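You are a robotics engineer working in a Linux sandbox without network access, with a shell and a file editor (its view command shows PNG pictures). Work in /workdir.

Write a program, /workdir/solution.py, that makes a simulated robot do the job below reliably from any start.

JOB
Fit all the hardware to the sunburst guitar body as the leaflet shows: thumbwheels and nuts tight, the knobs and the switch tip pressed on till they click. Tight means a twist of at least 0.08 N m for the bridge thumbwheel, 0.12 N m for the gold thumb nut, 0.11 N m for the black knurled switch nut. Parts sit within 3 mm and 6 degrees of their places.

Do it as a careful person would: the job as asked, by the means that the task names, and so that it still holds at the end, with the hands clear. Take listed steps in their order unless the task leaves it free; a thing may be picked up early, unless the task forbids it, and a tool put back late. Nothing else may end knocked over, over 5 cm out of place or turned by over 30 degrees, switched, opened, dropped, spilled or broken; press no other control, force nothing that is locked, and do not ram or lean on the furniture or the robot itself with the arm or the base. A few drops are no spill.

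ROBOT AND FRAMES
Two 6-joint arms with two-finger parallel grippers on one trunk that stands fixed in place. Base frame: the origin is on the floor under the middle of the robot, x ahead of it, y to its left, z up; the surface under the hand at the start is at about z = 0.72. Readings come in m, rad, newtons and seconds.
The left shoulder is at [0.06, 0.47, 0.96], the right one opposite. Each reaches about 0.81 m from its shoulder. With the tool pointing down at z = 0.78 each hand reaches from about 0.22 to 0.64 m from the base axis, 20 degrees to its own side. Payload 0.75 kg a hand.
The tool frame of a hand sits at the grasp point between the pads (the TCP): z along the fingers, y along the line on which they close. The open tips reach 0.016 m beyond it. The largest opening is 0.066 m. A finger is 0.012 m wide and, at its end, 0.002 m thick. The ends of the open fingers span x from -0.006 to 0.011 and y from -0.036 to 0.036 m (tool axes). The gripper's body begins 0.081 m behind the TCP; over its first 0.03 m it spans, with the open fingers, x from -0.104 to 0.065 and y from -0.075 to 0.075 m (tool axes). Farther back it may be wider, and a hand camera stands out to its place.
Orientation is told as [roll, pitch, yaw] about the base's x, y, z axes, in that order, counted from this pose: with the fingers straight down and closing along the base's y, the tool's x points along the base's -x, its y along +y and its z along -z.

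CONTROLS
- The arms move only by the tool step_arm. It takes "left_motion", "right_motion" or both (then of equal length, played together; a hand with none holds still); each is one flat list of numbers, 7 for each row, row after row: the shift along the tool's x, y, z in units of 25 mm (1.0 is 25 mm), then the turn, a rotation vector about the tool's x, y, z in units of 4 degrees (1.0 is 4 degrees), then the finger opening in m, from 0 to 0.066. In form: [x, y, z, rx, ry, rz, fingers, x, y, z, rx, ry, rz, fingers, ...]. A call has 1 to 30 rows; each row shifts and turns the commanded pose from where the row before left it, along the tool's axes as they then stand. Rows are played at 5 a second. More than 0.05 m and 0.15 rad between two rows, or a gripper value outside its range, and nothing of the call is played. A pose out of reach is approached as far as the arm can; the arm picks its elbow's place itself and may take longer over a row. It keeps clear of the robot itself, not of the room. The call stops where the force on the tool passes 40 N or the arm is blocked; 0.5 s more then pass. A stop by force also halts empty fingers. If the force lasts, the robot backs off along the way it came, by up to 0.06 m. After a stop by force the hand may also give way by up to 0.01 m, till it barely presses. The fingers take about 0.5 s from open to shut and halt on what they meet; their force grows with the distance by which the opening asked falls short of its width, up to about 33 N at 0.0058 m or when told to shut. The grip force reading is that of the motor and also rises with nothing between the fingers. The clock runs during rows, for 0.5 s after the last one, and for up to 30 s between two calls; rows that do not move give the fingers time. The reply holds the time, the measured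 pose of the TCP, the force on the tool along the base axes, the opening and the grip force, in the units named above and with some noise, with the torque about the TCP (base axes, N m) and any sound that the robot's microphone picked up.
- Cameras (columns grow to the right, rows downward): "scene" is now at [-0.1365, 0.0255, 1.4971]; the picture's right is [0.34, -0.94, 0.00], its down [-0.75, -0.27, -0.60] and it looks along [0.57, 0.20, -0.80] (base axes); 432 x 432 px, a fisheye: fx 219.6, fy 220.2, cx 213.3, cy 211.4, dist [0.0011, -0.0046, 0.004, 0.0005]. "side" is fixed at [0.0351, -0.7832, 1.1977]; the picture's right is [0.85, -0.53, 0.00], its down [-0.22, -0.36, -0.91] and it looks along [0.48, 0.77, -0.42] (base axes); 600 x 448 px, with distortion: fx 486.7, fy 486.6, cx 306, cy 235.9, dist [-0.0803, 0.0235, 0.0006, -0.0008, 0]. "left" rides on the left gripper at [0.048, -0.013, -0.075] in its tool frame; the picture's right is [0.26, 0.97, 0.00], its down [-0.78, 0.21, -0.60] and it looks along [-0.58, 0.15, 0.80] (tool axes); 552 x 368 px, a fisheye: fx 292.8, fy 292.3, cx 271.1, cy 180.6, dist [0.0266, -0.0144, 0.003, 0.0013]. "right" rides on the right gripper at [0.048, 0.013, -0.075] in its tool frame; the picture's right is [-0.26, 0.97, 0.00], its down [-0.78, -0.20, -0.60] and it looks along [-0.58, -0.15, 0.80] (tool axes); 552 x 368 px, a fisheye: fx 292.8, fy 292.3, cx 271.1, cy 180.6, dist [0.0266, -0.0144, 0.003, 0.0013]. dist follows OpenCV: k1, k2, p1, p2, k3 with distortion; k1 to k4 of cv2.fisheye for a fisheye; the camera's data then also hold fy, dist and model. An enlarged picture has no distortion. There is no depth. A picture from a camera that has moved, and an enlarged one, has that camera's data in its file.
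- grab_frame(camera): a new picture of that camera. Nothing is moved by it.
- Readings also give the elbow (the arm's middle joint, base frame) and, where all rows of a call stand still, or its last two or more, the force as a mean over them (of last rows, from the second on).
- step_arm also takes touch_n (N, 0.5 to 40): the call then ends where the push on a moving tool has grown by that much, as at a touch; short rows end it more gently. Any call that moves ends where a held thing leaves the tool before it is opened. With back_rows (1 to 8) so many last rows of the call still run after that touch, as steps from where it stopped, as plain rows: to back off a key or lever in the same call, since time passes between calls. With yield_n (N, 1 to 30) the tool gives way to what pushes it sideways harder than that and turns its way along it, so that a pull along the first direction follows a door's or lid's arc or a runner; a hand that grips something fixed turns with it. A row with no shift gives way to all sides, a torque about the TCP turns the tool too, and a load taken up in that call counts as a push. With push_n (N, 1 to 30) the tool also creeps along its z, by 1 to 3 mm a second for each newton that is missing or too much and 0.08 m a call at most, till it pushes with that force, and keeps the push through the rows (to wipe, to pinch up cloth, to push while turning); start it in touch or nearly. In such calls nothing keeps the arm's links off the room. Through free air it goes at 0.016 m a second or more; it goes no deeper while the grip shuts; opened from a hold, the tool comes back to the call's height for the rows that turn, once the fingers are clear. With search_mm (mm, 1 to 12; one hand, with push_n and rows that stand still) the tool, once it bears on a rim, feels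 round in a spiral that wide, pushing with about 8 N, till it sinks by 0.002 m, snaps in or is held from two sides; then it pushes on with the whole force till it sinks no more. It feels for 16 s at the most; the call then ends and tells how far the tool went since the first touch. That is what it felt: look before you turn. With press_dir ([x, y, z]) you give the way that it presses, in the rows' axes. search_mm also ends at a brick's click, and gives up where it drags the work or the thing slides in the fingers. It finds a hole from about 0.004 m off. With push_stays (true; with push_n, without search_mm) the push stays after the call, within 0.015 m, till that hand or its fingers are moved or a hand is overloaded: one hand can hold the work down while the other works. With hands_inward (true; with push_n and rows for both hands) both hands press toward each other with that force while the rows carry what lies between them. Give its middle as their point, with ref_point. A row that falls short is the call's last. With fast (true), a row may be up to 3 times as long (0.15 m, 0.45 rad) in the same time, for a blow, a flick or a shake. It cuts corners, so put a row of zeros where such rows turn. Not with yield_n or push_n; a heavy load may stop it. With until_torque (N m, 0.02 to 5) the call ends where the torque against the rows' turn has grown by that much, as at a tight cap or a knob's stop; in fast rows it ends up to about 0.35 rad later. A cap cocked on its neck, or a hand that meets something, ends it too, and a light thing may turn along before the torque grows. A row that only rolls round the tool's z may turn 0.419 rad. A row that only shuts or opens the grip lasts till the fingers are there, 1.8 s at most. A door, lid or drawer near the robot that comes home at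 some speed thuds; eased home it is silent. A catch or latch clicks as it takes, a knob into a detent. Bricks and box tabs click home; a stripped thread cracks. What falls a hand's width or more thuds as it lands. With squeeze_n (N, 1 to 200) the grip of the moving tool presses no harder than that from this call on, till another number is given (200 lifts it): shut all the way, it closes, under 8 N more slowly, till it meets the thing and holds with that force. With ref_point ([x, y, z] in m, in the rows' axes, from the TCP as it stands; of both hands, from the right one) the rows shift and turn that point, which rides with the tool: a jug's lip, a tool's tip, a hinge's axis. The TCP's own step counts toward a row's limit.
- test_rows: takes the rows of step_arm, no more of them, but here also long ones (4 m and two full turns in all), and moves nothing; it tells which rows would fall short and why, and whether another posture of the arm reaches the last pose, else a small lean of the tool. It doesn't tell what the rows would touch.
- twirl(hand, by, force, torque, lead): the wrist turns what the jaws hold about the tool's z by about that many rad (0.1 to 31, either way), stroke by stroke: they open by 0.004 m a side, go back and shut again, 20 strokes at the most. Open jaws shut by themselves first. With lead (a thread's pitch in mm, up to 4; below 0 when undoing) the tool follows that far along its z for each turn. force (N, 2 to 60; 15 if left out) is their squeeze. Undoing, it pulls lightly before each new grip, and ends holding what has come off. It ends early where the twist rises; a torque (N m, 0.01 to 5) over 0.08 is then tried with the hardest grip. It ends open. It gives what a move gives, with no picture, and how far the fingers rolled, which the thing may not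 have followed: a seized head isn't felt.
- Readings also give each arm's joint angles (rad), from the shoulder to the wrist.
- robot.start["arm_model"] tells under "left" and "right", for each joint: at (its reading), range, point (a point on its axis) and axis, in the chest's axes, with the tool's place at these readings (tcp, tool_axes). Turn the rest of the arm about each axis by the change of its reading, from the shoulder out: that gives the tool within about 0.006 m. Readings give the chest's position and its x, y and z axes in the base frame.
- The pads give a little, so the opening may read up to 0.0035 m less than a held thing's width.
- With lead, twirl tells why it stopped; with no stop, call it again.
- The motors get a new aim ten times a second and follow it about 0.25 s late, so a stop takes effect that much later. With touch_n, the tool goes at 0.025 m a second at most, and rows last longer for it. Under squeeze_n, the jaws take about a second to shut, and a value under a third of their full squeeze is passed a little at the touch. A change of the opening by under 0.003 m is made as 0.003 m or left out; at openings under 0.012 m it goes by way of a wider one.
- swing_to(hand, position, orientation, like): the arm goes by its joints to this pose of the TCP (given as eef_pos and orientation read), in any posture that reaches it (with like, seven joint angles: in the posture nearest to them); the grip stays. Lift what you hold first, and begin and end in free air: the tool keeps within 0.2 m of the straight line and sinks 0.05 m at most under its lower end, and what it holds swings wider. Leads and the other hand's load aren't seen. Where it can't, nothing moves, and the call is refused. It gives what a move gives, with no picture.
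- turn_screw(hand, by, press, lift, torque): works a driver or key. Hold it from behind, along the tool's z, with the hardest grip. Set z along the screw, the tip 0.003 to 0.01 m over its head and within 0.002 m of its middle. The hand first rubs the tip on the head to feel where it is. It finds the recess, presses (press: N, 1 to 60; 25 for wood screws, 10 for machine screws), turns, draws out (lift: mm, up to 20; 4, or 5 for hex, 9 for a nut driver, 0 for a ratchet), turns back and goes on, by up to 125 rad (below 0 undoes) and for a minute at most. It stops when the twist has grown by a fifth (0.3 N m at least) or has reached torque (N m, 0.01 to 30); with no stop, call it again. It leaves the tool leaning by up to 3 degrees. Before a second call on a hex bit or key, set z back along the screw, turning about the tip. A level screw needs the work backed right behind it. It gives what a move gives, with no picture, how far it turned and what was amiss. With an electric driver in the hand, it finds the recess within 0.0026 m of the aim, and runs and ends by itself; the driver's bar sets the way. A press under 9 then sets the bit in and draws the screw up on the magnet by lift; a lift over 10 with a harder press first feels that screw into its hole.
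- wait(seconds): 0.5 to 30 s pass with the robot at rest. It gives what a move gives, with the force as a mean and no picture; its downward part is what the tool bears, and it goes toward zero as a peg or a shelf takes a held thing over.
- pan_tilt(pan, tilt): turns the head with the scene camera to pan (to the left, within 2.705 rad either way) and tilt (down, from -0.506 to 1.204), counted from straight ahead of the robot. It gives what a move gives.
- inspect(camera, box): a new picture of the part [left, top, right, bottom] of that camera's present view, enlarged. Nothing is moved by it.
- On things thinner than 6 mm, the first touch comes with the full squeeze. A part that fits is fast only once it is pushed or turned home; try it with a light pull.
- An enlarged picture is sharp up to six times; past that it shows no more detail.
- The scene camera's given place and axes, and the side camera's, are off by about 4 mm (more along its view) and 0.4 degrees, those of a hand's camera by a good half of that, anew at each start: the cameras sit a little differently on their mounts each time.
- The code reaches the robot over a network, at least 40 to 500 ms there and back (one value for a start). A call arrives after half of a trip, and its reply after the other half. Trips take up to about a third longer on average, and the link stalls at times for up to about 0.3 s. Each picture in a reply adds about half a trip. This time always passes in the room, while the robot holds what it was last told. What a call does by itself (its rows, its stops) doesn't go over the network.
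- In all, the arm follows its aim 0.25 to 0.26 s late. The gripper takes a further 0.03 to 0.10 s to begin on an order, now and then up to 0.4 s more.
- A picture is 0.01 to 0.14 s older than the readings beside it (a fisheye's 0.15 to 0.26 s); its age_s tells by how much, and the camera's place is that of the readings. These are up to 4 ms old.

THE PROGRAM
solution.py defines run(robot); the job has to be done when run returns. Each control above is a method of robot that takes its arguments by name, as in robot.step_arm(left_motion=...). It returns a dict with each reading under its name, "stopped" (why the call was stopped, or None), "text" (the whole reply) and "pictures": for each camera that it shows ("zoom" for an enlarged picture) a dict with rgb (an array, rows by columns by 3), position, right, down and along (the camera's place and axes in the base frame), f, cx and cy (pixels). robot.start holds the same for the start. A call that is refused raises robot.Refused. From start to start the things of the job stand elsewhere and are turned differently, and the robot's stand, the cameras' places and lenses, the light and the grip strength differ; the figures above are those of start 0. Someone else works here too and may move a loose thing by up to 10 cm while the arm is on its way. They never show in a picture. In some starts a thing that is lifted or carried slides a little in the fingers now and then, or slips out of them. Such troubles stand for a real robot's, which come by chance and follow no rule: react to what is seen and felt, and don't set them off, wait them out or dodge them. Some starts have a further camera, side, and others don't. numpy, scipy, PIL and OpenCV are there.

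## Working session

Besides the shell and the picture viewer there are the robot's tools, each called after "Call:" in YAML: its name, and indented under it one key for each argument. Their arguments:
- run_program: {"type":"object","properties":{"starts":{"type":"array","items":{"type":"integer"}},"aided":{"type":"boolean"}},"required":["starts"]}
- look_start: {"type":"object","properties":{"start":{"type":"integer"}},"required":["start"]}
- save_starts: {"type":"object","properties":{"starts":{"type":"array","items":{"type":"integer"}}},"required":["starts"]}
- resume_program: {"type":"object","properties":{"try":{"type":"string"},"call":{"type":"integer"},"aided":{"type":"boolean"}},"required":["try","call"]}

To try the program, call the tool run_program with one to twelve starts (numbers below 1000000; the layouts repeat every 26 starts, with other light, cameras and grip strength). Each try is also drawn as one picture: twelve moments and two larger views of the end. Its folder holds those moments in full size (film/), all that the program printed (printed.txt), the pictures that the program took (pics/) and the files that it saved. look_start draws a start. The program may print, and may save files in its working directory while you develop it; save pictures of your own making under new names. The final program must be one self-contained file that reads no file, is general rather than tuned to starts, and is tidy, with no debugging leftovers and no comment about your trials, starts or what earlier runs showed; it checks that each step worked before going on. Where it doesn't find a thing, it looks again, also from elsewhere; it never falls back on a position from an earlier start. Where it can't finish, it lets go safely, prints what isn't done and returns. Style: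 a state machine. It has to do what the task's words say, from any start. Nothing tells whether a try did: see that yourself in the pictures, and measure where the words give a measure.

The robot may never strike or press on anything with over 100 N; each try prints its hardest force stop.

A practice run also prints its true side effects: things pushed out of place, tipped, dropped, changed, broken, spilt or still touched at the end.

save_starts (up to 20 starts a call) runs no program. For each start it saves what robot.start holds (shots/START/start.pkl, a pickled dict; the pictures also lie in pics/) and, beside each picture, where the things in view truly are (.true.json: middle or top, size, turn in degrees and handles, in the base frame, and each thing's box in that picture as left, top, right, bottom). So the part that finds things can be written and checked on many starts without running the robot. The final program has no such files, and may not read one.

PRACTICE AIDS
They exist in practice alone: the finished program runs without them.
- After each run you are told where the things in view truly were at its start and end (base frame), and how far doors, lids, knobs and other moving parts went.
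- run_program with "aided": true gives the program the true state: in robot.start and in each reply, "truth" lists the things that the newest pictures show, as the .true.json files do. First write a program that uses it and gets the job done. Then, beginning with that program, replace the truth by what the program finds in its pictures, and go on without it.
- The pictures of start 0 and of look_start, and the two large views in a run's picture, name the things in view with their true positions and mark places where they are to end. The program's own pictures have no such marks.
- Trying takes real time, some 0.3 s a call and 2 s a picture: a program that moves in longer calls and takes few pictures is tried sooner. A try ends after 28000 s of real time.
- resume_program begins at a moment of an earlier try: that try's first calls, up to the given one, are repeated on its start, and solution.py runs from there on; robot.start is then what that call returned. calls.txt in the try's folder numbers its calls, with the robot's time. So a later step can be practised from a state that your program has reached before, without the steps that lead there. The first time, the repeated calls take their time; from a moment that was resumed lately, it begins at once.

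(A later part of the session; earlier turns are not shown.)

```bash
cd /workdir && cat src/j_plan.py src/y_debug.py
```

```text
# ---------------------------------------------------------------- planning grasps

REACH, HOVER, STOP_COST, BLOCKED = 0.594, 0.03, 3.0, 20.0
JOINT_MARGINS = np.array([0.1, 0.025, 0.05, 0.1, 0.1, 0.1])
TILTS = np.array([0, 8, 15, 22, 28, 34, 40, 46, 52, -10, -20, -28, -35]) * DEG
SIDE_TILTS = np.array([48, 55, 61, 75, 90, 105, 120, 135, -45, -60, -75, -90, -105, -120, -135]) * DEG
SKEWS = (0, -16, 16, -30, 30)
HAND_BODY = Shape()
HAND_BODY.solid(box_core(86, 75, (-18, 0)), 0, -125, -76)
HAND_CORNERS = np.array([(x, y, z) for x in np.linspace(-104, 68, 5) for y in (-75, 0, 75) for z in (-76, -125)]) * MM
HAND_OUTLINE = np.array([(x, side * y, z) for side in (-1, 1) for x, y, z in (
    (-60, 76, -76), (66, 76, -76), (-114, 72, -115), (40, 72, -115), (-55, 0, -190), (55, 0, -190),
    (-39, 39, -190), (39, 39, -190), (0, 55, -190), (3, 36, 16))]) * MM


@functools.lru_cache(maxsize=80)
def finger_points(gap):
    """Points on the fingers, their tips a gap (mm) apart."""
    sections, points = np.array(FINGER)[::-1], []
    for z in (16, 13, 10, 6, 1, -5, -13, -24, -33, -42, -60):
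        low, high, inner, outer = (np.interp(z, sections[:, 0], column) for column in sections[:, 1:].T)
        for y in (inner, outer) if z < 16 else (outer,):
            points += [(x, side * (y + gap / 2), z) for side in (-1, 1)
                       for x in np.linspace(low, high, 4 if z > 0 else 6)]
    return np.array(points) * MM


class Grasp:
    """A way to hold a part: the tool's pose in the part's frame, the width between the fingers, a handicap.

    Only an exact grasp serves to fit the part. One that squares may be made askew: the fingers turn the part.
    """

    def __init__(self, tool, width, handicap=0.0, exact=True, squares=False):
        self.tool, self.width, self.handicap, self.exact, self.squares = tool, width, handicap, exact, squares


def skewed_width(kind, skew):
    return kind.grip_width / np.cos(skew) + 12 * MM * abs(np.tan(skew))


@functools.lru_cache(maxsize=None)
def grasps_of(kind):
    """Grasps from above; for a long part also off its middle, for one that can lie also by its side or its ends."""
    grasps, width = [], kind.grip_width
    for tilt in TILTS:
        x, beyond = 3.2 + 5 * np.clip(tilt / (38 * DEG), -1, 1), max(0, tilt / DEG - 38) / 10
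        corner = max((8.2 - x) * math.sin(tilt), (x + 1.8) * math.sin(-tilt))
        tool = hand_pose((beyond * MM, 0, kind.grip_low + corner * MM), 0, tilt) @ shift(-x * MM, 0, -16 * MM)
        grasps.append(Grasp(tool, width, squares=not kind.round))
        for along in () if kind.round else (-12, 12, -23):
            grasps.append(Grasp(shift(along * MM) @ tool, width, abs(along) / 12, abs(along) < 15))
        for side in (-1, 1) if kind.name == "pickup ring" and tilt > 10 * DEG else ():
            grasps.append(Grasp(pose(rot_z(side * math.pi / 2), (40.1 * MM, 0, 0)) @ tool, 8.4 * MM, 2, False))
    for tilt in SIDE_TILTS if len(kind.leans) > 1 else ():
        depth = min(kind.half[0] - 1.5 * MM, 5.5 * MM) - 5 * MM * abs(math.cos(tilt))
        exact = abs(tilt) < 70 * DEG
        height = kind.grip_low + 5 * MM * abs(math.sin(tilt)) if exact else min(kind.height / 2, 8.5 * MM)
        tool = hand_pose((depth * np.sign(tilt), 0, height), 0, tilt) @ shift(-3.2 * MM, 0, -16 * MM)
        grasps.append(Grasp(tool, width, 0.3, exact))
    for side in (-1, 1) if len(kind.leans) > 1 else ():
        tool = hand_pose((min(kind.half[0] - 1.5 * MM, 5.5 * MM), 0, kind.height / 2), 0, math.pi / 2)
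        grasps.append(Grasp(tool @ pose(rot_z(side * math.pi / 2)) @ shift(-3.2 * MM, 0, -16 * MM), kind.height, 2, False))
    return grasps


def spins(kind, T, picking):
    """The poses of a part that look alike or, if picking, lie askew to those; their slopes and their skews."""
    if not kind.round:
        turns, skews = np.array([(turn, skew * DEG) for turn in (0, math.pi) for skew in SKEWS if picking or not skew]).T
        return np.array([T @ pose(rot_z(turn)) for turn in turns + skews]), 0 * skews, skews
    level = math.atan2(T[2, 1], T[2, 0])
    poses = np.array([T @ pose(rot_z(level + turn * DEG)) for turn in range(0, 360, 15)])
    poses = poses[abs(poses[:, 2, 1]) < 0.28]
    return poses, abs(poses[:, 2, 1]), np.zeros(len(poses))


def posture_costs(arm, T):
    """How awkward poses of the tool are for an arm; infinite where they are out of its reach."""
    chain, joints = arm.chain, arm.joints_for(T)
    stretch = np.maximum(chain.stretch(T), chain.stretch(raised(T, HOVER)))
    spare = (np.minimum(joints - chain.range[:, 0], chain.range[:, 1] - joints) / JOINT_MARGINS).min(-1)
    tilt = np.arccos(np.clip(-T[..., 2, 2], -1, 1)) / DEG
    cost = (tilt / 25) ** 2 + 0.1 * joints[..., 5] ** 2 + 40 * np.maximum(0, stretch - 0.565) + np.maximum(0, 3 - spare)
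    return np.where((0.2 < stretch) & (stretch < REACH) & (spare > 1) & (joints[..., 4] > 0.3) & (tilt < 64), cost, np.inf)


def meets_robot(arm, T):
    """Whether the robot would refuse a pose of the tool as too near its own body."""
    read = arm.chain.forward(arm.joints_for(T))
    points = carry(read, HAND_OUTLINE)
    return read[0, 3] - arm.chain.hand * read[0, 2] < 0.205 or ((points[:, 0] < 0.18) & (points[:, 2] < 0.88)).any()


class Room:
    """What a hand has to keep clear of near a point."""

    def __init__(self, world, point, but=None):
        self.world, self.things, points = world, Solids(), [carry(world.body(), world.fittings.edges[::12, :3])]
        if np.linalg.norm(point - world.body()[:3, 3]) < 0.3:
            self.things.add(world.fittings.solids, world.body())
        for part in world.parts:
            T = world.pose_of(part)
            if part is not but:
                points.append(carry(T, part.kind.skin[::12]))
                if np.linalg.norm(T[:3, 3] - point) < 0.07 + part.kind.radius:
                    self.things.add([part.kind.hull], T)
        self.points = np.vstack(points)
        self.bulk = Solids().add(HAND_BODY.solids, np.eye(4))

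    def cost(self, arm, T, gap):
        """Nothing where the hand has plenty of room, much where it touches a thing, infinite where it cannot be."""
        fingers, corners = carry(T, finger_points(round(gap / MM))), carry(T, HAND_CORNERS)
        points = np.vstack([fingers, corners])
        heights = points[:, 2] - self.world.support(points, 1)
        brushes = heights.min() < 0.2 * MM
        x, _, z = carry(inv(self.world.board()), points).T
        if (brushes and (points[:, 2] - self.world.support(points, -2)).min() < 0.2 * MM
                or (x - 0.4 * z).max() > LEAFLET_FOOT or T[0, 3] < 0.42 and meets_robot(arm, T)):
            return math.inf
        bulk = min(heights[len(fingers):].min(), self.bulk.distance(carry(inv(T), self.points)).min()) / MM
        room = self.things.distance(fingers).min() / MM
        return (max(0, 5 - room) ** 2 + max(0, 12 - bulk)) / 8 + BLOCKED * ((room < 0.3) + 0.5 * brushes + 2 * (bulk < 0))


class Hold:
    """An arm's grasp on a part in one pose: its cost, the fingers' opening, their skew, and the ends of a stroke."""

    def __init__(self, cost=math.inf, arm=None, grasp=None, pose=None, gap=None, skew=0.0, bearings=None):
        self.cost, self.arm, self.grasp, self.pose = cost, arm, grasp, pose
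        self.gap, self.skew, self.bearings = gap, skew, bearings


class Stop:
    """A pose in which a part lies or is to lie, in the frame of the board or the body."""

    def __init__(self, world, part, parent, local, step=None):
        self.world, self.kind, self.parent, self.local, self.step = world, part.kind, parent, local, step
        self.room, self.to_go = Room(world, self.pose()[:3, 3], part), 0.0 if step else math.inf

    def pose(self):
        return self.world.frame(self.parent) @ self.local

    def holds(self, arm, grasps, picking=False):
        """The best hold on the part here for each grasp, with its pose in the same frame as this stop's."""
        poses, slopes, skews = spins(self.kind, self.pose(), picking)
        costs = posture_costs(arm, poses @ np.array([grasp.tool for grasp in grasps])[:, None])
        holds = []
        for grasp, row in zip(grasps, (2 if self.step else 1) * costs + 8 * slopes + 6 * abs(skews)):
            row[(skews != 0) & (not grasp.squares)] = math.inf
            if self.step and not grasp.exact or row.min() == math.inf:
                holds.append(Hold())
            elif self.step and self.step.pitch:
                holds.append(self.stroke(arm, grasp))
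            else:
                holds.append(self.hold(arm, grasp, poses, skews, row))
        return holds

    def hold(self, arm, grasp, poses, skews, costs):
        best = Hold()
        for i in np.argsort(costs):
            width = skewed_width(self.kind, skews[i]) if skews[i] else grasp.width
            for rank, spare in enumerate((6,) if self.step else (12, 7)):
                gap = min(width + spare * MM, OPEN)
                if costs[i] + 0.8 * rank < best.cost - 0.05 and gap > width + 5 * MM:
                    cost = costs[i] + 0.8 * rank + self.room.cost(arm, poses[i] @ grasp.tool, gap)
                    if cost < best.cost:
                        best = Hold(cost, arm, grasp, inv(self.world.frame(self.parent)) @ poses[i], gap, skews[i])
        return best

    def stroke(self, arm, grasp):
        """The hold at the start of the longest stroke by which a grasp can tighten the part."""
        bearings, gap = np.arange(360, -360, -6) * DEG, grasp.width + 8 * MM
        tools = self.world.body() @ np.array([pose(rot_z(bearing), self.local[:3, 3]) for bearing in bearings[:60]]) @ grasp.tool
        costs = np.tile([cost + (self.room.cost(arm, T, gap) if cost < math.inf else 0)
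                         for T, cost in zip(tools, posture_costs(arm, tools))], 2)
        best, run = [], []
        for i, cost in enumerate(costs):
            run = run + [i] if cost < BLOCKED else []
            best = max(best, run, key=len)
        spare = max(0, len(best) - 48) // 2
        best = best[spare:len(best) - spare]
        if len(best) < 5:
            return Hold()
        cost = 1.5 * costs[best].mean() + 0.3 * self.step.turns * 60 / (len(best) - 1)
        return Hold(cost, arm, grasp, pose(rot_z(bearings[best[0]]), self.local[:3, 3]), gap, 0.0, bearings[[best[0], best[-1]]])


def free_places(world, part, parent, points, poses, count):
    """Stops for a part at the first few points, well apart, where one of its poses finds level and empty ground."""
    kind, frame, stops, used = part.kind, world.frame(parent), [], []
    taken = Solids().add(world.fittings.solids, world.body())
    for other in world.parts:
        if other is not part:
            taken.add([other.kind.hull], world.pose_of(other))
    hole = carry(world.body(), np.r_[JACK_HOLE, 0] * MM)
    footprint = outline(box_core(*(kind.half - kind.half[1]) / MM), kind.radius / MM if kind.round else kind.half[1] / MM, 6)
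    footprint = np.c_[np.vstack([footprint[:, :2], (0, 0)]), np.ones(len(footprint) + 1)] * MM
    for point in points:
        if len(used) < count and all(np.linalg.norm(point - other) > 0.03 for other in used):
            before = len(stops)
            for turn, leaning in poses:
                spots = carry(frame @ pose(rot_z(turn), point), footprint)
                middle = spots[-1] + (spots - spots[-1]) * (1.0 if kind.round else 0.7)
                level = min(world.support(middle + step).min() for step in ball(np.zeros(3), 8 * MM)) > frame[2, 3] - MM
                if level and taken.distance(spots).min() > 13 * MM and np.linalg.norm(spots - hole, axis=1).min() > 15 * MM:
                    stops.append(Stop(world, part, parent, resting(kind, point, turn, leaning)))
            used += [point] * (len(stops) > before)
    return stops


class Route:
    """The ways of bringing a part to its place: straight, or by setting it down for another hand or grasp."""

    def __init__(self, world, arms, part, step):
        self.world, self.arms, self.part, self.grasps = world, arms, part, grasps_of(part.kind)
        self.goal = Stop(world, part, "body", step.place(step.release), step)
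        self.stops, self.table = [self.goal], {}

    def costs(self, arm, stop, picking=False):
        """For each grasp, the cost of setting the part down at a stop, or of picking it up there."""
        key = arm, stop, picking and not self.part.kind.round
        if key not in self.table:
            self.table[key] = np.array([hold.cost for hold in stop.holds(arm, self.grasps, picking)])
        return self.table[key]

    def onward(self, arm, but=None):
        """For each grasp, the cost from holding the part in it to having it fitted."""
        costs = [self.costs(arm, stop) + stop.to_go for stop in self.stops if stop is not but]
        return np.min(costs, 0) + [grasp.handicap for grasp in self.grasps]

    def add_stops(self):
        """Adds places on the body that both arms reach, and places on the board in front of the nearer arm."""
        world, kind, T = self.world, self.part.kind, self.world.pose_of(self.part)
        away = lambda parent, grid, arm: np.linalg.norm((carry(world.frame(parent), grid) - arm.chain.shoulder)[:, :2], axis=1)
        upright = [(turn * DEG, 0.0) for turn in ((0,) if kind.round else (0, 20, -20, 40, -40, 65, -65, 90))]
        grid = np.mgrid[-150:151:10, -200:201:10, 0:1].reshape(3, -1).T * MM
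        grid = grid[depth_in_body(grid[:, :2] / MM) > 22]
        grid = grid[np.argsort(np.max([away("body", grid, arm) for arm in self.arms], 0))]
        self.stops += free_places(world, self.part, "body", grid, upright, 4)
        arm = min(self.arms, key=lambda arm: abs(arm.chain.shoulder[1] - T[1, 3]))
        grid = np.mgrid[-150:151:12, 270:431:12, 0:1].reshape(3, -1).T * (MM, math.copysign(MM, arm.chain.shoulder[1]), 0)
        grid = grid[np.argsort(abs(away("board", grid, arm) - 0.4) + 0.5 * abs(abs(grid[:, 1]) - 0.35))]
        lying = [(turn * DEG, kind.leans[1]) for turn in range(0, 360, 60) if lean(T) > 0.8 and len(kind.leans) > 1]
        self.stops += free_places(world, self.part, "board", grid, upright + lying, 2)
        for stop in self.stops[1:] * 3:
            stop.to_go = STOP_COST + min((self.onward(arm, stop) + self.costs(arm, stop, True)).min() for arm in self.arms)

    def first_hold(self):
        """The hold by which to pick the part up, or None."""
        start = Stop(self.world, self.part, self.part.parent, self.part.local)
        holds = [hold for arm in self.arms for hold in start.holds(arm, self.grasps, True)]
        total = lambda: np.concatenate([self.onward(arm) for arm in self.arms]) + [hold.cost for hold in holds]
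        if total().min() > STOP_COST + 2 and len(self.stops) == 1:
            self.add_stops()
        self.cost = total().min()  #D
        return holds[total().argmin()] if total().min() < math.inf else None

    def next_stop(self, arm, grasp, set_down=False):
        """Where an arm that has the part in a grasp should take it, and the hold there; None if there is nowhere."""
        if len(self.stops) == 1 and (set_down or self.goal.holds(arm, [grasp])[0].cost > BLOCKED):
            self.add_stops()
        ways = [(stop, stop.holds(arm, [grasp])[0]) for stop in self.stops[set_down:]]
        ways = [(stop, hold) for stop, hold in ways if hold.cost < math.inf]
        return min(ways, key=lambda way: way[1].cost + min(way[0].to_go, 1e3), default=None)
import pickle, time, os
np.set_printoptions(precision=1, suppress=True, linewidth=220)
_log = [None]
def _fmt(v):
    if isinstance(v, (float, np.floating)): return "%.3g" % v if abs(v) < 100 else "%.0f" % v
    if isinstance(v, (list, tuple)): return "(" + " ".join(_fmt(u) for u in v) + ")"
    return str(v)
def trace(*a):
    if _log[0] is None: _log[0] = open("log.txt", "a", buffering=1)
    print(*[_fmt(v) for v in a], file=_log[0])
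_KNOWN = ("clock", "left_", "right_", "chest", "head pan")
def extra(reply):
    return " | ".join(l for l in reply["text"].split("\n") if l.strip() and not l.startswith(_KNOWN) and "joints allow" not in l and not l.startswith(("stops so far", "stopped")))
_count = [0]
def keep_picture(view, world, tag=""):
    _count[0] += 1; view.number = _count[0]
    trace("picture", view.number, view.camera, float(view.focus[0]), tag)
    os.makedirs("v", exist_ok=True)
    d = {k: v for k, v in view.__dict__.items() if k not in ("smooth", "maps", "rgb")}
    d["png"] = cv2.imencode(".png", view.rgb, [cv2.IMWRITE_PNG_COMPRESSION, 1])[1]
    d["all_joints"] = dict(world.joints); d["tracked"] = world.parts.index(world.tracked) if world.tracked in world.parts else None
    parts = [{k: (v.name if k == "kind" else v) for k, v in p.__dict__.items() if k != "find"} for p in world.parts]
    pickle.dump((d, world.x, world.cov, world.mount, None, parts, tag), open("v/%04d.pkl" % view.number, "wb"))
def overlay(sights, x, scale=1):
    im = np.ascontiguousarray(sights[0].view.rgb.copy())
    im = (255 * (im / 255.) ** .75).astype(np.uint8)
    if scale != 1: im = cv2.resize(im, None, fx=scale, fy=scale, interpolation=cv2.INTER_CUBIC)
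    for s in sights:
        uv = s.edges(s.place(x))[1]
        for u in (uv + .5) * scale - .5: cv2.circle(im, tuple(int(round(c * 8)) for c in u), 6, (0, 255, 0), -1, cv2.LINE_AA, 3)
    return im
def show(sights, x, tag=""):
    if not sights: return
    im = overlay(sights, x); n = getattr(sights[0].view, "number", 0)
    cv2.putText(im, "%d %s %s" % (n, tag, " ".join("%.2f" % s.match for s in sights)), (3, 14), 0, .5, (0, 255, 255), 1)
    os.makedirs("o", exist_ok=True); cv2.imwrite("o/%04d_%s.jpg" % (n, tag.replace(" ", "_")), im[..., ::-1], [cv2.IMWRITE_JPEG_QUALITY, 88])
def note_update(world, sights, doubt, x):
    s = sights[0]; a, b = s.place(world.x), s.place(x); c = inv(a)[:3, :3]
    p = getattr(s, "pivot", a[:3, 3]); moved = carry(b @ inv(a), p) - p
    names = {id(world.body_shape): "body", id(world.board_shape): "board", id(world.fittings): "fit"}
    trace("  update", getattr(s.view, "number", 0), "doubt", doubt, " ".join("%s %.2f/%d" % (names.get(id(t.shape), "part"), t.match, t.length) for t in sights), "by", c @ moved * 1e3, rotvec(inv(a) @ b) / DEG)
def experiment():
    return int(os.getcwd().rsplit("start", 1)[1])
def note_play(arm, reply, path, touching, options):
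    n = len(path)
    if time.time() - _t0 > CAP: raise TimeUp()
    trace(arm.side[0].upper(), "t", reply["clock"], "rows", n, "touch" if touching else "miss", apart(arm.world.tool(arm.side, path[-1]), arm.tool()) * 1e3 if n else "", "F", arm.force, "Mz %.2f" % arm.moment[2], "gap", arm.gap * 1e3, "grip", reply[arm.side + "_grip_force"], (reply["stopped"] or "")[:150], options or "", extra(reply))
import traceback
GROUPS = {"A": ("thumbwheel", "bridge"), "B": ("tailpiece", "thumb nut"), "C": ("black pickup", "copper coil", "cream pickup", "pickup ring", "coil cover"),
          "D": ("amber knob", "black knob", "jack"), "E": ("washer", "switch nut", "switch tip")}
def dev_steps(steps):
    want = DEV.get(experiment())
    if want is None: return steps
    if isinstance(want, str): return [s for s in steps if any(s.kind.name in GROUPS[g] for g in want)]
    return [steps[i] for i in want]
def dev_go_on(job):
    job.tries = 0
    if job.part and job.part.parent in SIDES: job.world.parts.remove(job.part)
    return job.step is not None
_t0 = time.time()
def note_state(job, state):
    trace("STATE", state.name, job.step.kind.name if job.step else "", "tries", job.tries, "real", time.time() - _t0, "cpu", time.process_time(), "pic", _count[0])
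def note_mishap(job, state, mishap):
    trace("MISHAP", state.name, mishap)
    if not isinstance(mishap, Mishap): traceback.print_exc(); trace(traceback.format_exc())
def note_status(world, part):
    T = inv(world.body()) @ world.pose_of(part); at = min((s.at for s in STEPS if s.kind is part.kind), key=lambda a: np.linalg.norm(a - T[:2, 3]))
    trace("STATUS xyz", (T[:3, 3] - (*at, 0)) * 1e3, "axis", T[:2, 2] / DEG, "yaw", wrap(heading(T), math.pi) / DEG, "q", part.quality)
def note_stock(world):
    trace("STOCK", len(world.parts), "; ".join("%s %s %s %d q%.2f" % (p.kind.name, p.parent[:3], np.round(p.local[:3, 3] * 1e3).astype(int), lean(p.local) / DEG, p.find.quality) for p in world.loose() if p.find.quality < 0.62 or lean(p.local) > 0.1 or p.parent == "body"))
def note_plan(job):
    h = job.hold
    if not h: return trace("PLAN none", job.part.local[:3, 3] * 1e3)
    trace("PLAN", job.part.kind.name, h.arm.side, "from", job.part.parent, job.part.local[:3, 3] * 1e3, "lean", lean(job.part.local) / DEG, "cost", h.cost, getattr(job.route, "cost", 0), "tilt", math.acos(-h.grasp.tool[2, 2]) / DEG, "exact", h.grasp.exact, "skew", h.skew / DEG, "gap", h.gap * 1e3, "arc", 0 if h.bearings is None else (h.bearings[0] - h.bearings[1]) / DEG)
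def note_check(job, seen):
    T = job.part.local
    trace("CHECK", job.step.kind.name, "seen", seen, "q", job.part.quality, "xyz", (T[:3, 3] - (*job.step.at, 0)) * 1e3, "axis", T[:2, 2] / DEG, "yaw", wrap(heading(T), math.pi) / DEG, "fastened", job.fastened)
DEV = {}
CAP = 1e9
class TimeUp(BaseException): pass
def run(robot):
    try: Job(robot).run()
    except TimeUp: print("time up")
```

```bash
cd /workdir && cat src/f_world.py src/i_survey.py; cat dev/plan.py; cat dev/hooks.py; cat dev/go.sh dev/lg.sh
```

```text
# ---------------------------------------------------------------- what is known of the world

class World:
    """One Gaussian estimate of the arms' and cameras' errors, the board, the body and the part in hand."""

    PLAY = 2.2e-3

    def __init__(self, start):
        chest = np.array(start["chest position"])
        self.chain = {side: Chain(start["arm_model"][side], chest) for side in SIDES}
        self.wide = {camera: View(start["pictures"][camera], camera) for camera in (*SIDES, "scene")}
        self.mount = {side: inv(tool_reading(start, side)) @ self.wide[side].read for side in SIDES}
        mount = [2.5 * MM] * 3 + [0.3 * DEG] * 3
        blocks = {"head": [4 * MM] * 3 + [0.5 * DEG] * 3, "board": [0.08, 0.08, 3 * MM, 1.0 * DEG],
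                  "body": [0.08, 0.08, 1.0 * DEG], "part": [0.0] * 6}
        for side in SIDES:
            blocks.update({(side, "offset"): np.array([1.5, 1.5, 1.5, 2.5, 2.5, 2.5]) * DEG,
                           (side, "play"): [self.PLAY] * 6, (side, "mount"): mount})
        ends = np.cumsum([len(b) for b in blocks.values()])
        self.at = {name: slice(end - len(b), end) for (name, b), end in zip(blocks.items(), ends)}
        self.x, self.cov = np.zeros(ends[-1]), np.diag(np.concatenate(list(blocks.values())) ** 2)
        self.x[self.at["board"]] = 0.5, 0.02, 0.729, 0
        self.x[self.at["body"]] = 0.5 + BODY_OFFSET[0] * MM, 0.02 + BODY_OFFSET[1] * MM, 0
        for i in (0, 1):
            a, b = self.at["board"].start + i, self.at["body"].start + i
            self.cov[a, b] = self.cov[b, a] = 0.08 ** 2 - 0.5 * (4 * MM) ** 2
        self.board_shape, self.body_shape, self.fittings = board_shape(), body_shape(), fittings_shape()
        self.body_solids = body_solids()
        self.parts, self.tracked, self.joints = [], None, {}

    def board(self, x=None):
        *place, turn = (self.x if x is None else x)[self.at["board"]]
        return pose(rot_z(turn), place)

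    def body(self, x=None):
        x = self.x if x is None else x
        *place, turn = x[self.at["body"]]
        return pose(rot_z(turn), (*place, x[self.at["board"]][2] + BODY_TOP * MM))

    def support(self, points, margin=0):
        """The height of table, board, mat or body under points, each grown sideways by a margin (mm)."""
        board, body = self.board(), self.body()
        flat = abs(carry(inv(board), points)[:, :2]) / MM - margin
        level = np.select([(flat < MAT_HALF).all(1), (flat < BOARD_HALF).all(1)], [MAT_THICK, 0], -BOARD_THICK)
        cell = np.clip(carry(inv(body), points)[:, :2] / MM + 300.5, 0, 599).astype(int)
        return np.maximum(board[2, 3] + level * MM, body[2, 3] + body_relief(max(margin, 0))[cell[:, 1], cell[:, 0]])

    def settled(self, kind, T):
        """A part's pose, raised or lowered until it touches what lies under it."""
        points = carry(T, kind.skin)
        return shift(z=(self.support(points) - points[:, 2]).max()) @ T

    def offsets(self, side, x=None):
        x = self.x if x is None else x
        return x[self.at[side, "offset"]] + x[self.at[side, "play"]]

    def tool(self, side, joints, x=None):
        """The true pose of a hand for the joint angles that it reads."""
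        return self.chain[side].forward(joints + self.offsets(side, x))

    def lens(self, side, x=None):
        """The true pose of a hand's camera in its tool frame."""
        return self.mount[side] @ nudge((self.x if x is None else x)[self.at[side, "mount"]])

    def eye(self, view, x=None):
        if view.camera == "scene":
            return view.read @ nudge((self.x if x is None else x)[self.at["head"]])
        return self.tool(view.camera, view.joints, x) @ self.lens(view.camera, x)

    def view(self, picture, camera, gap=0.0):
        view = View(picture, camera)
        if camera != "scene":
            view.joints, view.gap = self.chain[camera].inverse(view.read @ inv(self.mount[camera])), gap
        return view

    def loosen(self, name, deviations):
        block = self.at[name]
        self.cov[block, block] += np.diag(np.square(deviations))

    def moved(self, side, change):
        """Joints that have moved have lost part of their former play."""
        keep = np.ones(len(self.x))
        block = self.at[side, "play"]
        keep[block] = np.exp(-np.abs(change).sum() / 0.6) * np.where(abs(change) > 1e-3, 0.97, 1)
        self.x *= keep
        self.cov *= np.outer(keep, keep)
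        self.loosen((side, "play"), self.PLAY * np.sqrt(1 - keep[block] ** 2))

    def frame(self, name, x=None):
        if name in SIDES:
            return self.tool(name, self.joints[name], x)
        return self.board(x) if name == "board" else self.body(x)

    def pose_of(self, part):
        return self.frame(part.parent) @ part.local

    def loose(self, kind=None):
        return [part for part in self.parts if not part.fitted and kind in (None, part.kind)]

    def track(self, part, cov, parent=None):
        """Makes a part the one that is estimated, with a covariance in its own axes."""
        if parent:
            part.parent, part.local = parent, inv(self.frame(parent)) @ self.pose_of(part)
        block, self.tracked = self.at["part"], part
        self.cov[block], self.cov[:, block] = 0, 0
        self.cov[block, block] = part.kind.visible(cov)

    def seen_from(self, view, name, x=None):
        """A frame's pose in the camera of a view."""
        if name == view.camera:
            return inv(self.lens(name, x))
        return inv(self.eye(view, x)) @ self.frame(name, x)

    def screens(self, view, but=None, margin=1.2 * MM, parts=None):
        """What may hide things in a view: the fingers and the parts."""
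        screens = Solids()
        if view.camera != "scene":
            screens.add(fingers_shape(round(view.gap / MM)).solids, inv(self.lens(view.camera)), margin)
        axis = view.rays(view.size / 2)
        field = math.acos((view.rays(np.array([(0, 0), (1, 0), (0, 1), (1, 1)]) * view.size) @ axis).min())
        frames = {name: self.seen_from(view, name) for name in {part.parent for part in self.parts}}
        for part in self.parts if parts is None else parts:
            T = frames[part.parent] @ part.local
            middle = carry(T, part.kind.middle)
            near = math.acos(unit(middle) @ axis) < field + 1.3 * part.kind.radius / np.linalg.norm(middle)
            if part is not but and near:
                screens.add([part.kind.hull], T, margin if but is None else 0.3 * margin)
        return screens

    def fixed_sights(self, view):
        """The body, its fittings and the board as far as the view shows them, the longest first."""
        screens, body = self.screens(view), self.seen_from(view, "body")
        on_body = lambda x: self.seen_from(view, "body", x)
        standing = Solids().add(self.fittings.solids, body, 1 * MM)
        bulk = Solids().add(self.body_solids, body, 6 * MM)
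        sights = [Sight(view, self.body_shape, on_body, screens.joined(standing), 0.3 * MM),
                  Sight(view, self.board_shape, lambda x: self.seen_from(view, "board", x),
                        screens.joined(bulk), 0.6 * MM)]
        if view.focus[0] > 2500 * inv(body)[2, 3]:
            sights.append(Sight(view, self.fittings, on_body, screens, 0.1 * MM))
        lengths = [sight.edges(sight.place(self.x))[3].sum() for sight in sights]
        return [sights[i] for i in np.argsort(lengths)[::-1] if lengths[i] > 60]

    def part_sight(self, view):
        part = self.tracked
        screens = self.screens(view, but=part)
        if part.parent != "board":
            body = self.seen_from(view, "body")
            screens.add(self.fittings.solids + self.body_solids, body, 0.3 * MM)
        place = lambda x: self.seen_from(view, part.parent, x) @ part.local @ nudge(x[self.at["part"]])
        return Sight(view, part.kind.shape, place, screens)

    def doubt(self, sight, cov):
        """By how many pixels a sight's edges may lie off where they are expected."""
        points = sight.edges(sight.place(self.x))[0]
        if len(points) < 4:
            return 0.0
        D = sight.motion(self.x, np.flatnonzero(np.diag(cov)))
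        cov, worst = D @ cov @ D.T, 0.0
        for point in points[::1 + len(points) // 5]:
            across = np.cross(np.eye(3), unit(point))
            rows = across @ np.hstack([np.eye(3), np.cross(np.eye(3), point).T])
            worst = max(worst, math.sqrt(np.trace(rows @ cov @ rows.T)) / np.linalg.norm(point))
        return worst * sight.view.focus[0]

    def fit(self, sights, cov):
        """The state that lays the sights' edges on their pictures; the first one leads the search."""
        doubt = self.doubt(sights[0], cov)
        start = search(sights[0], self.x, cov, 0.6) if doubt > 5 else None
        x, cov = refine(sights, self.x, cov, start, (12, 7, 4) if doubt > 5 else (8, 4))
        note_update(self, sights, doubt, x)  #D
        return x, cov

    def accept(self, x, cov):
        if self.tracked:
            self.tracked.local = self.tracked.local @ nudge(x[self.at["part"]])
        x[self.at["part"]] = 0
        self.x, self.cov = x, cov

    def update(self, sights):
        """Takes in those sights that are borne out; tells whether any is."""
        while sights:
            estimate = self.fit(sights, self.cov)
            good = [sight for sight in sights if sight.match >= 0.33]
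            if len(good) == len(sights):
                self.accept(*estimate)
                return True
            sights = good or sights[1:]
        return False

    def follow(self, sight, jumps):
        """Takes in a sight of the tracked part, allowing for ever larger jumps until it fits well."""
        best, block = (0.0, None), self.at["part"]
        for rank, jump in enumerate(jumps):
            cov = self.cov.copy()
            cov[block, block] += self.tracked.kind.visible(jump)
            estimate = self.fit([sight], cov)
            if sight.match - 0.05 * rank > best[0]:
                best = sight.match - 0.05 * rank, estimate
            if best[0] > 0.6:
                break
        sight.match = best[0]
        self.tracked.quality = sight.quality(best[1][0]) if best[1] else 0.0
        if best[0] > 0.36:
            self.accept(*best[1])
        return best[0] > 0.36

    def find_body(self, sight):
        """Looks for the body farther and farther from where it was; tells whether it is found."""
        block = self.at["body"]
        starts = [(0, 0, 3), (0, 0, 12)] + [(x, y, 22) for x in (0, -55, 55) for y in (0, -55, 55)]
        for x, y, doubt in starts:
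            mean, cov = self.x.copy(), self.cov.copy()
            mean[block] += x * MM, y * MM, 0
            cov[block, block] += np.diag([doubt * MM, doubt * MM, 0.4 * doubt * DEG]) ** 2
            estimate = refine([sight], mean, cov, search(sight, mean, cov), (12, 7, 4))
            if sight.match > 0.5 and sight.length > 400:
                trace("BODY moved", (estimate[0] - self.x)[block] * 1e3, sight.match)  #D
                self.accept(*estimate)
                return True
        trace("BODY not found")  #D
        return False

    def take_in(self, view, jumps=()):
        """Updates from what is fixed in a view, then, given jumps, from the tracked part.

        Tells whether that part is seen or, without jumps, whether the body is not missing.
        """
        self.balance_colours(view)
        sights = self.fixed_sights(view)
        self.update(sights)
        missed = [s for s in sights if s.shape is self.body_shape and view.fisheye and s.length > 600 and s.match < 0.4]
        seen = not missed or self.find_body(missed[0])
        if jumps:
            sights.append(self.part_sight(view))
            seen = self.follow(sights[-1], jumps)
        show(sights, self.x, self.tracked.kind.name if self.tracked else "")  #D
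        return seen

    def balance_colours(self, view):
        """Undoes a picture's own white balance: by the board's wood, or else by the camera's last wide picture."""
        uv = (np.indices((16, 16)).reshape(2, -1).T + 0.5) / 16 * view.size
        rays, board = view.rays(uv), self.seen_from(view, "board")
        points = rays * (board[:3, 3] @ board[:3, 2] / np.minimum(rays @ board[:3, 2], -1e-3))[:, None]
        x, y = abs(carry(inv(board), points)[:, :2].T) / MM
        screens = self.screens(view).add(self.body_solids, self.seen_from(view, "body"), 5 * MM)
        wood = (x < BOARD_HALF[0] - 5) & (MAT_HALF[1] + 5 < y) & (y < BOARD_HALF[1] - 5) & ~screens.hide(points)
        wide = self.wide[view.camera]
        if wood.sum() > (8 if view.fisheye else 30):
            view.tint(WOOD_RGB / np.maximum(np.median(sample(view.rgb, uv[wood]), 0), 10))
        elif not view.fisheye:
            view.tint((sample(wide.smooth, wide.project(rays)).mean(0) + 1) / (sample(view.rgb, uv).mean(0) + 1))
        if view.fisheye:
            self.wide[view.camera] = view

    def finger_sight(self, view):
        return Sight(view, fingers_shape(view.gap / MM), lambda x: inv(self.lens(view.camera, x)), None, 0.15 * MM)


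# ---------------------------------------------------------------- looking

def zoom_box(world, camera, eye, points, least=92, margin=1.15):
    """A square of a camera's picture that holds the points."""
    wide = world.wide[camera]
    uv = wide.project(carry(inv(eye), np.array(points)))
    low, high = uv.min(0), uv.max(0)
    side = int(np.clip(margin * (high - low).max(), least, wide.size.min()))
    corner = np.clip((low + high - side) / 2, 0, wide.size - side).astype(int)
    return [int(v) for v in (*corner, *(corner + side))]


def ball(centre, radius):
    return centre + radius * np.vstack([np.eye(3), -np.eye(3)])


class Head:
    def __init__(self, robot, world):
        self.robot, self.world = robot, world
        self.read = world.wide["scene"].read

    def turn_to(self, point):
        away = point - self.read[:3, 3]
        pan, tilt = math.atan2(away[1], away[0]), math.atan2(-away[2], math.hypot(*away[:2]))
        self.robot.pan_tilt(pan=float(pan), tilt=float(min(tilt, 1.2)))
        self.world.loosen("head", [0.3 * MM] * 3 + [0.15 * DEG] * 3)
        return self.picture()

    def picture(self, points=None):
        if points is None:
            reply = self.robot.grab_frame(camera="scene")
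        else:
            reply = self.robot.inspect(camera="scene", box=zoom_box(self.world, "scene", self.read, points, 72, 1.0))
        view = self.world.view(next(iter(reply["pictures"].values())), "scene")
        self.read = view.read
        keep_picture(view, self.world)  #D
        return view


def viewpoint(arm, point, distance, turn=0.0, tilt=0.0):
    """A pose in reach whose camera sees a point ahead of the fingers."""
    T = hand_pose(point, arm.bearing(point) + turn, tilt)
    T[:3, 3] -= T[:3, :3] @ (arm.world.mount[arm.side][:3, 3] + distance * unit(np.array([-0.3, 0, 1])))
    while arm.chain.stretch(T) > 0.57:
        T[:2, 3] += 0.01 * unit(arm.chain.shoulder[:2] - T[:2, 3])
    return T


def park_pose(arm):
    return hand_pose((0.33, math.copysign(0.62, arm.chain.shoulder[1]), 1.03), 0.0)


def calibrate(arm):
    """Learns an arm's joint offsets and its camera's mount from the fingers and the body."""
    world, own = arm.world, math.copysign(1, arm.chain.shoulder[1])
    seen, views = 0, []
    for place, distance, turn, tilt in (((0, 0.07), 0.34, 0, 0), ((-0.02, 0.05), 0.27, 70, -10),
                                        ((0, 0.0), 0.24, -20, 28), ((-0.03, 0.1), 0.27, -80, -10),
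                                        ((-0.05, 0.07), 0.25, 140, -20)):
        point = carry(world.body(), np.array([place[0], own * place[1], 0]))
        arm.play(arm.sweep(viewpoint(arm, point, distance, own * turn * DEG, tilt * DEG)), rest=1)
        seen += world.take_in(arm.picture())
        if not views:
            views.append(arm.picture([156, 50, 396, 290]))
            sights = [world.finger_sight(views[0])]
            world.update(sights)
            show(sights, world.x, "fingers")  #D
    trace(arm.side, "offsets", world.offsets(arm.side) / DEG, "mount", world.lens(arm.side)[:3, 3] / MM, world.x[world.at[arm.side, "mount"]] * 1e3, "board", world.x[world.at["board"]] * 1e3, "body", world.x[world.at["body"]] * 1e3)  #D
    return seen >= 3
exec(open('/workdir/dev/lib.py').read())
import json,time
from multiprocessing import Pool
SEL=pickle.load(open('/tmp/sel.pkl','rb'))
class FakeRobot:
    start=START
def one(run):
    job=Job.__new__(Job); w=World(START); n=tags(run)['tile'][-1][0]; x=load_view(run,n+1)[1].x
    for name in ('board','body'): w.x[w.at[name]]=x[w.at[name]]
    arms=[Arm(FakeRobot,w,s) for s in SIDES]; w.parts=[Part(KINDS[k],'board',T,None) for k,T in SEL[run]]; out=[]; t0=time.time()
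    for step in STEPS:
        parts=w.loose(step.kind)
        if not parts: out.append(step.kind.name+':missing'); continue
        part=parts[0]; txt=step.kind.name[:7]+':'
        for k in range(5):
            r=Route(w,arms,part,step); h=r.first_hold()
            if not h: txt+='NONE'; break
            txt+='%s%d%s(%.0f)'%(h.arm.side[0].upper(),math.acos(-h.grasp.tool[2,2])/DEG+.5,'' if h.grasp.exact else 's' if h.grasp.skew else 'i',r.cost)
            way=r.next_stop(h.arm,h.grasp)
            if not way: txt+='NOWAY'; break
            stop,h2=way
            if stop.step:
                if step.pitch: txt+='/%d'%((h2.bearings[0]-h2.bearings[1])/DEG+.5)
                break
            txt+='>' if stop.parent=='body' else '>b'; part.parent,part.local=stop.parent,h2.pose
        else: txt+='LOOP'
        out.append(txt); part.fitted,part.parent,part.local=True,'body',step.place(step.final)
    print(run,np.round(w.body()[:2,3],3),'%.0fs'%(time.time()-t0),' '.join(out),flush=True)
if __name__=='__main__':
    np.set_printoptions(precision=3)
    Pool(2).map(one,[r for r in SEL if len(sys.argv)<2 or r.split('start')[1] in sys.argv[1:]],1)
_carry = Job.carry
def _dev_carry(self):
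    arm, name, n = self.arm, self.part.kind.name, experiment()
    if name in FLAT.get(n, []):
        FLAT[n].remove(name); see_held(arm, self.part); trace("DEV put aside"); self.put_aside(); return State.PLAN
    todo = DROP.get(n, {})
    if name in todo:
        share = todo.pop(name); world = self.world; here = arm.tool()
        goal = here.copy(); goal[:2, 3] += share * (world.body()[:2, 3] - (0.06, 0) - here[:2, 3]); goal[2, 3] = world.body()[2, 3] + 0.06
        up = here.copy(); up[2, 3] = goal[2, 3]
        arm.play(arm.line(up) + arm.line(goal, start=up)); load = arm.load
        arm.let_go(arm.gap + 6 * MM); arm.play([], 0.0, rest=2, touching=True); arm.load = load
        trace("DEV dropped at", (inv(world.board()) @ world.pose_of(self.part))[:3, 3] * 1e3); raise Mishap("dev drop")
    return _carry(self)
Job.carry = _dev_carry
#!/bin/bash
# go.sh 'DEV dict' [extra code file]
cd /workdir; echo "DEV = $1" > /tmp/devx.py; [ -n "$2" ] && cat $2 >> /tmp/devx.py; python3 dev/build.py /tmp/devx.py; python3 -m pyflakes solution.py 2>/dev/null | head
#!/bin/bash
# lg.sh run [pattern]
grep -a "${2:-^STATE\|^STATUS\|^PLAN\|^WAY\|^STROKE\|^CHECK\|^MISHAP\|^HELD\|^LYING\|^STOCK\|^BODY\|heard}" /workdir/runs/$1/log.txt | sed 's/  */ /g' | cut -c1-${W:-170}
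```

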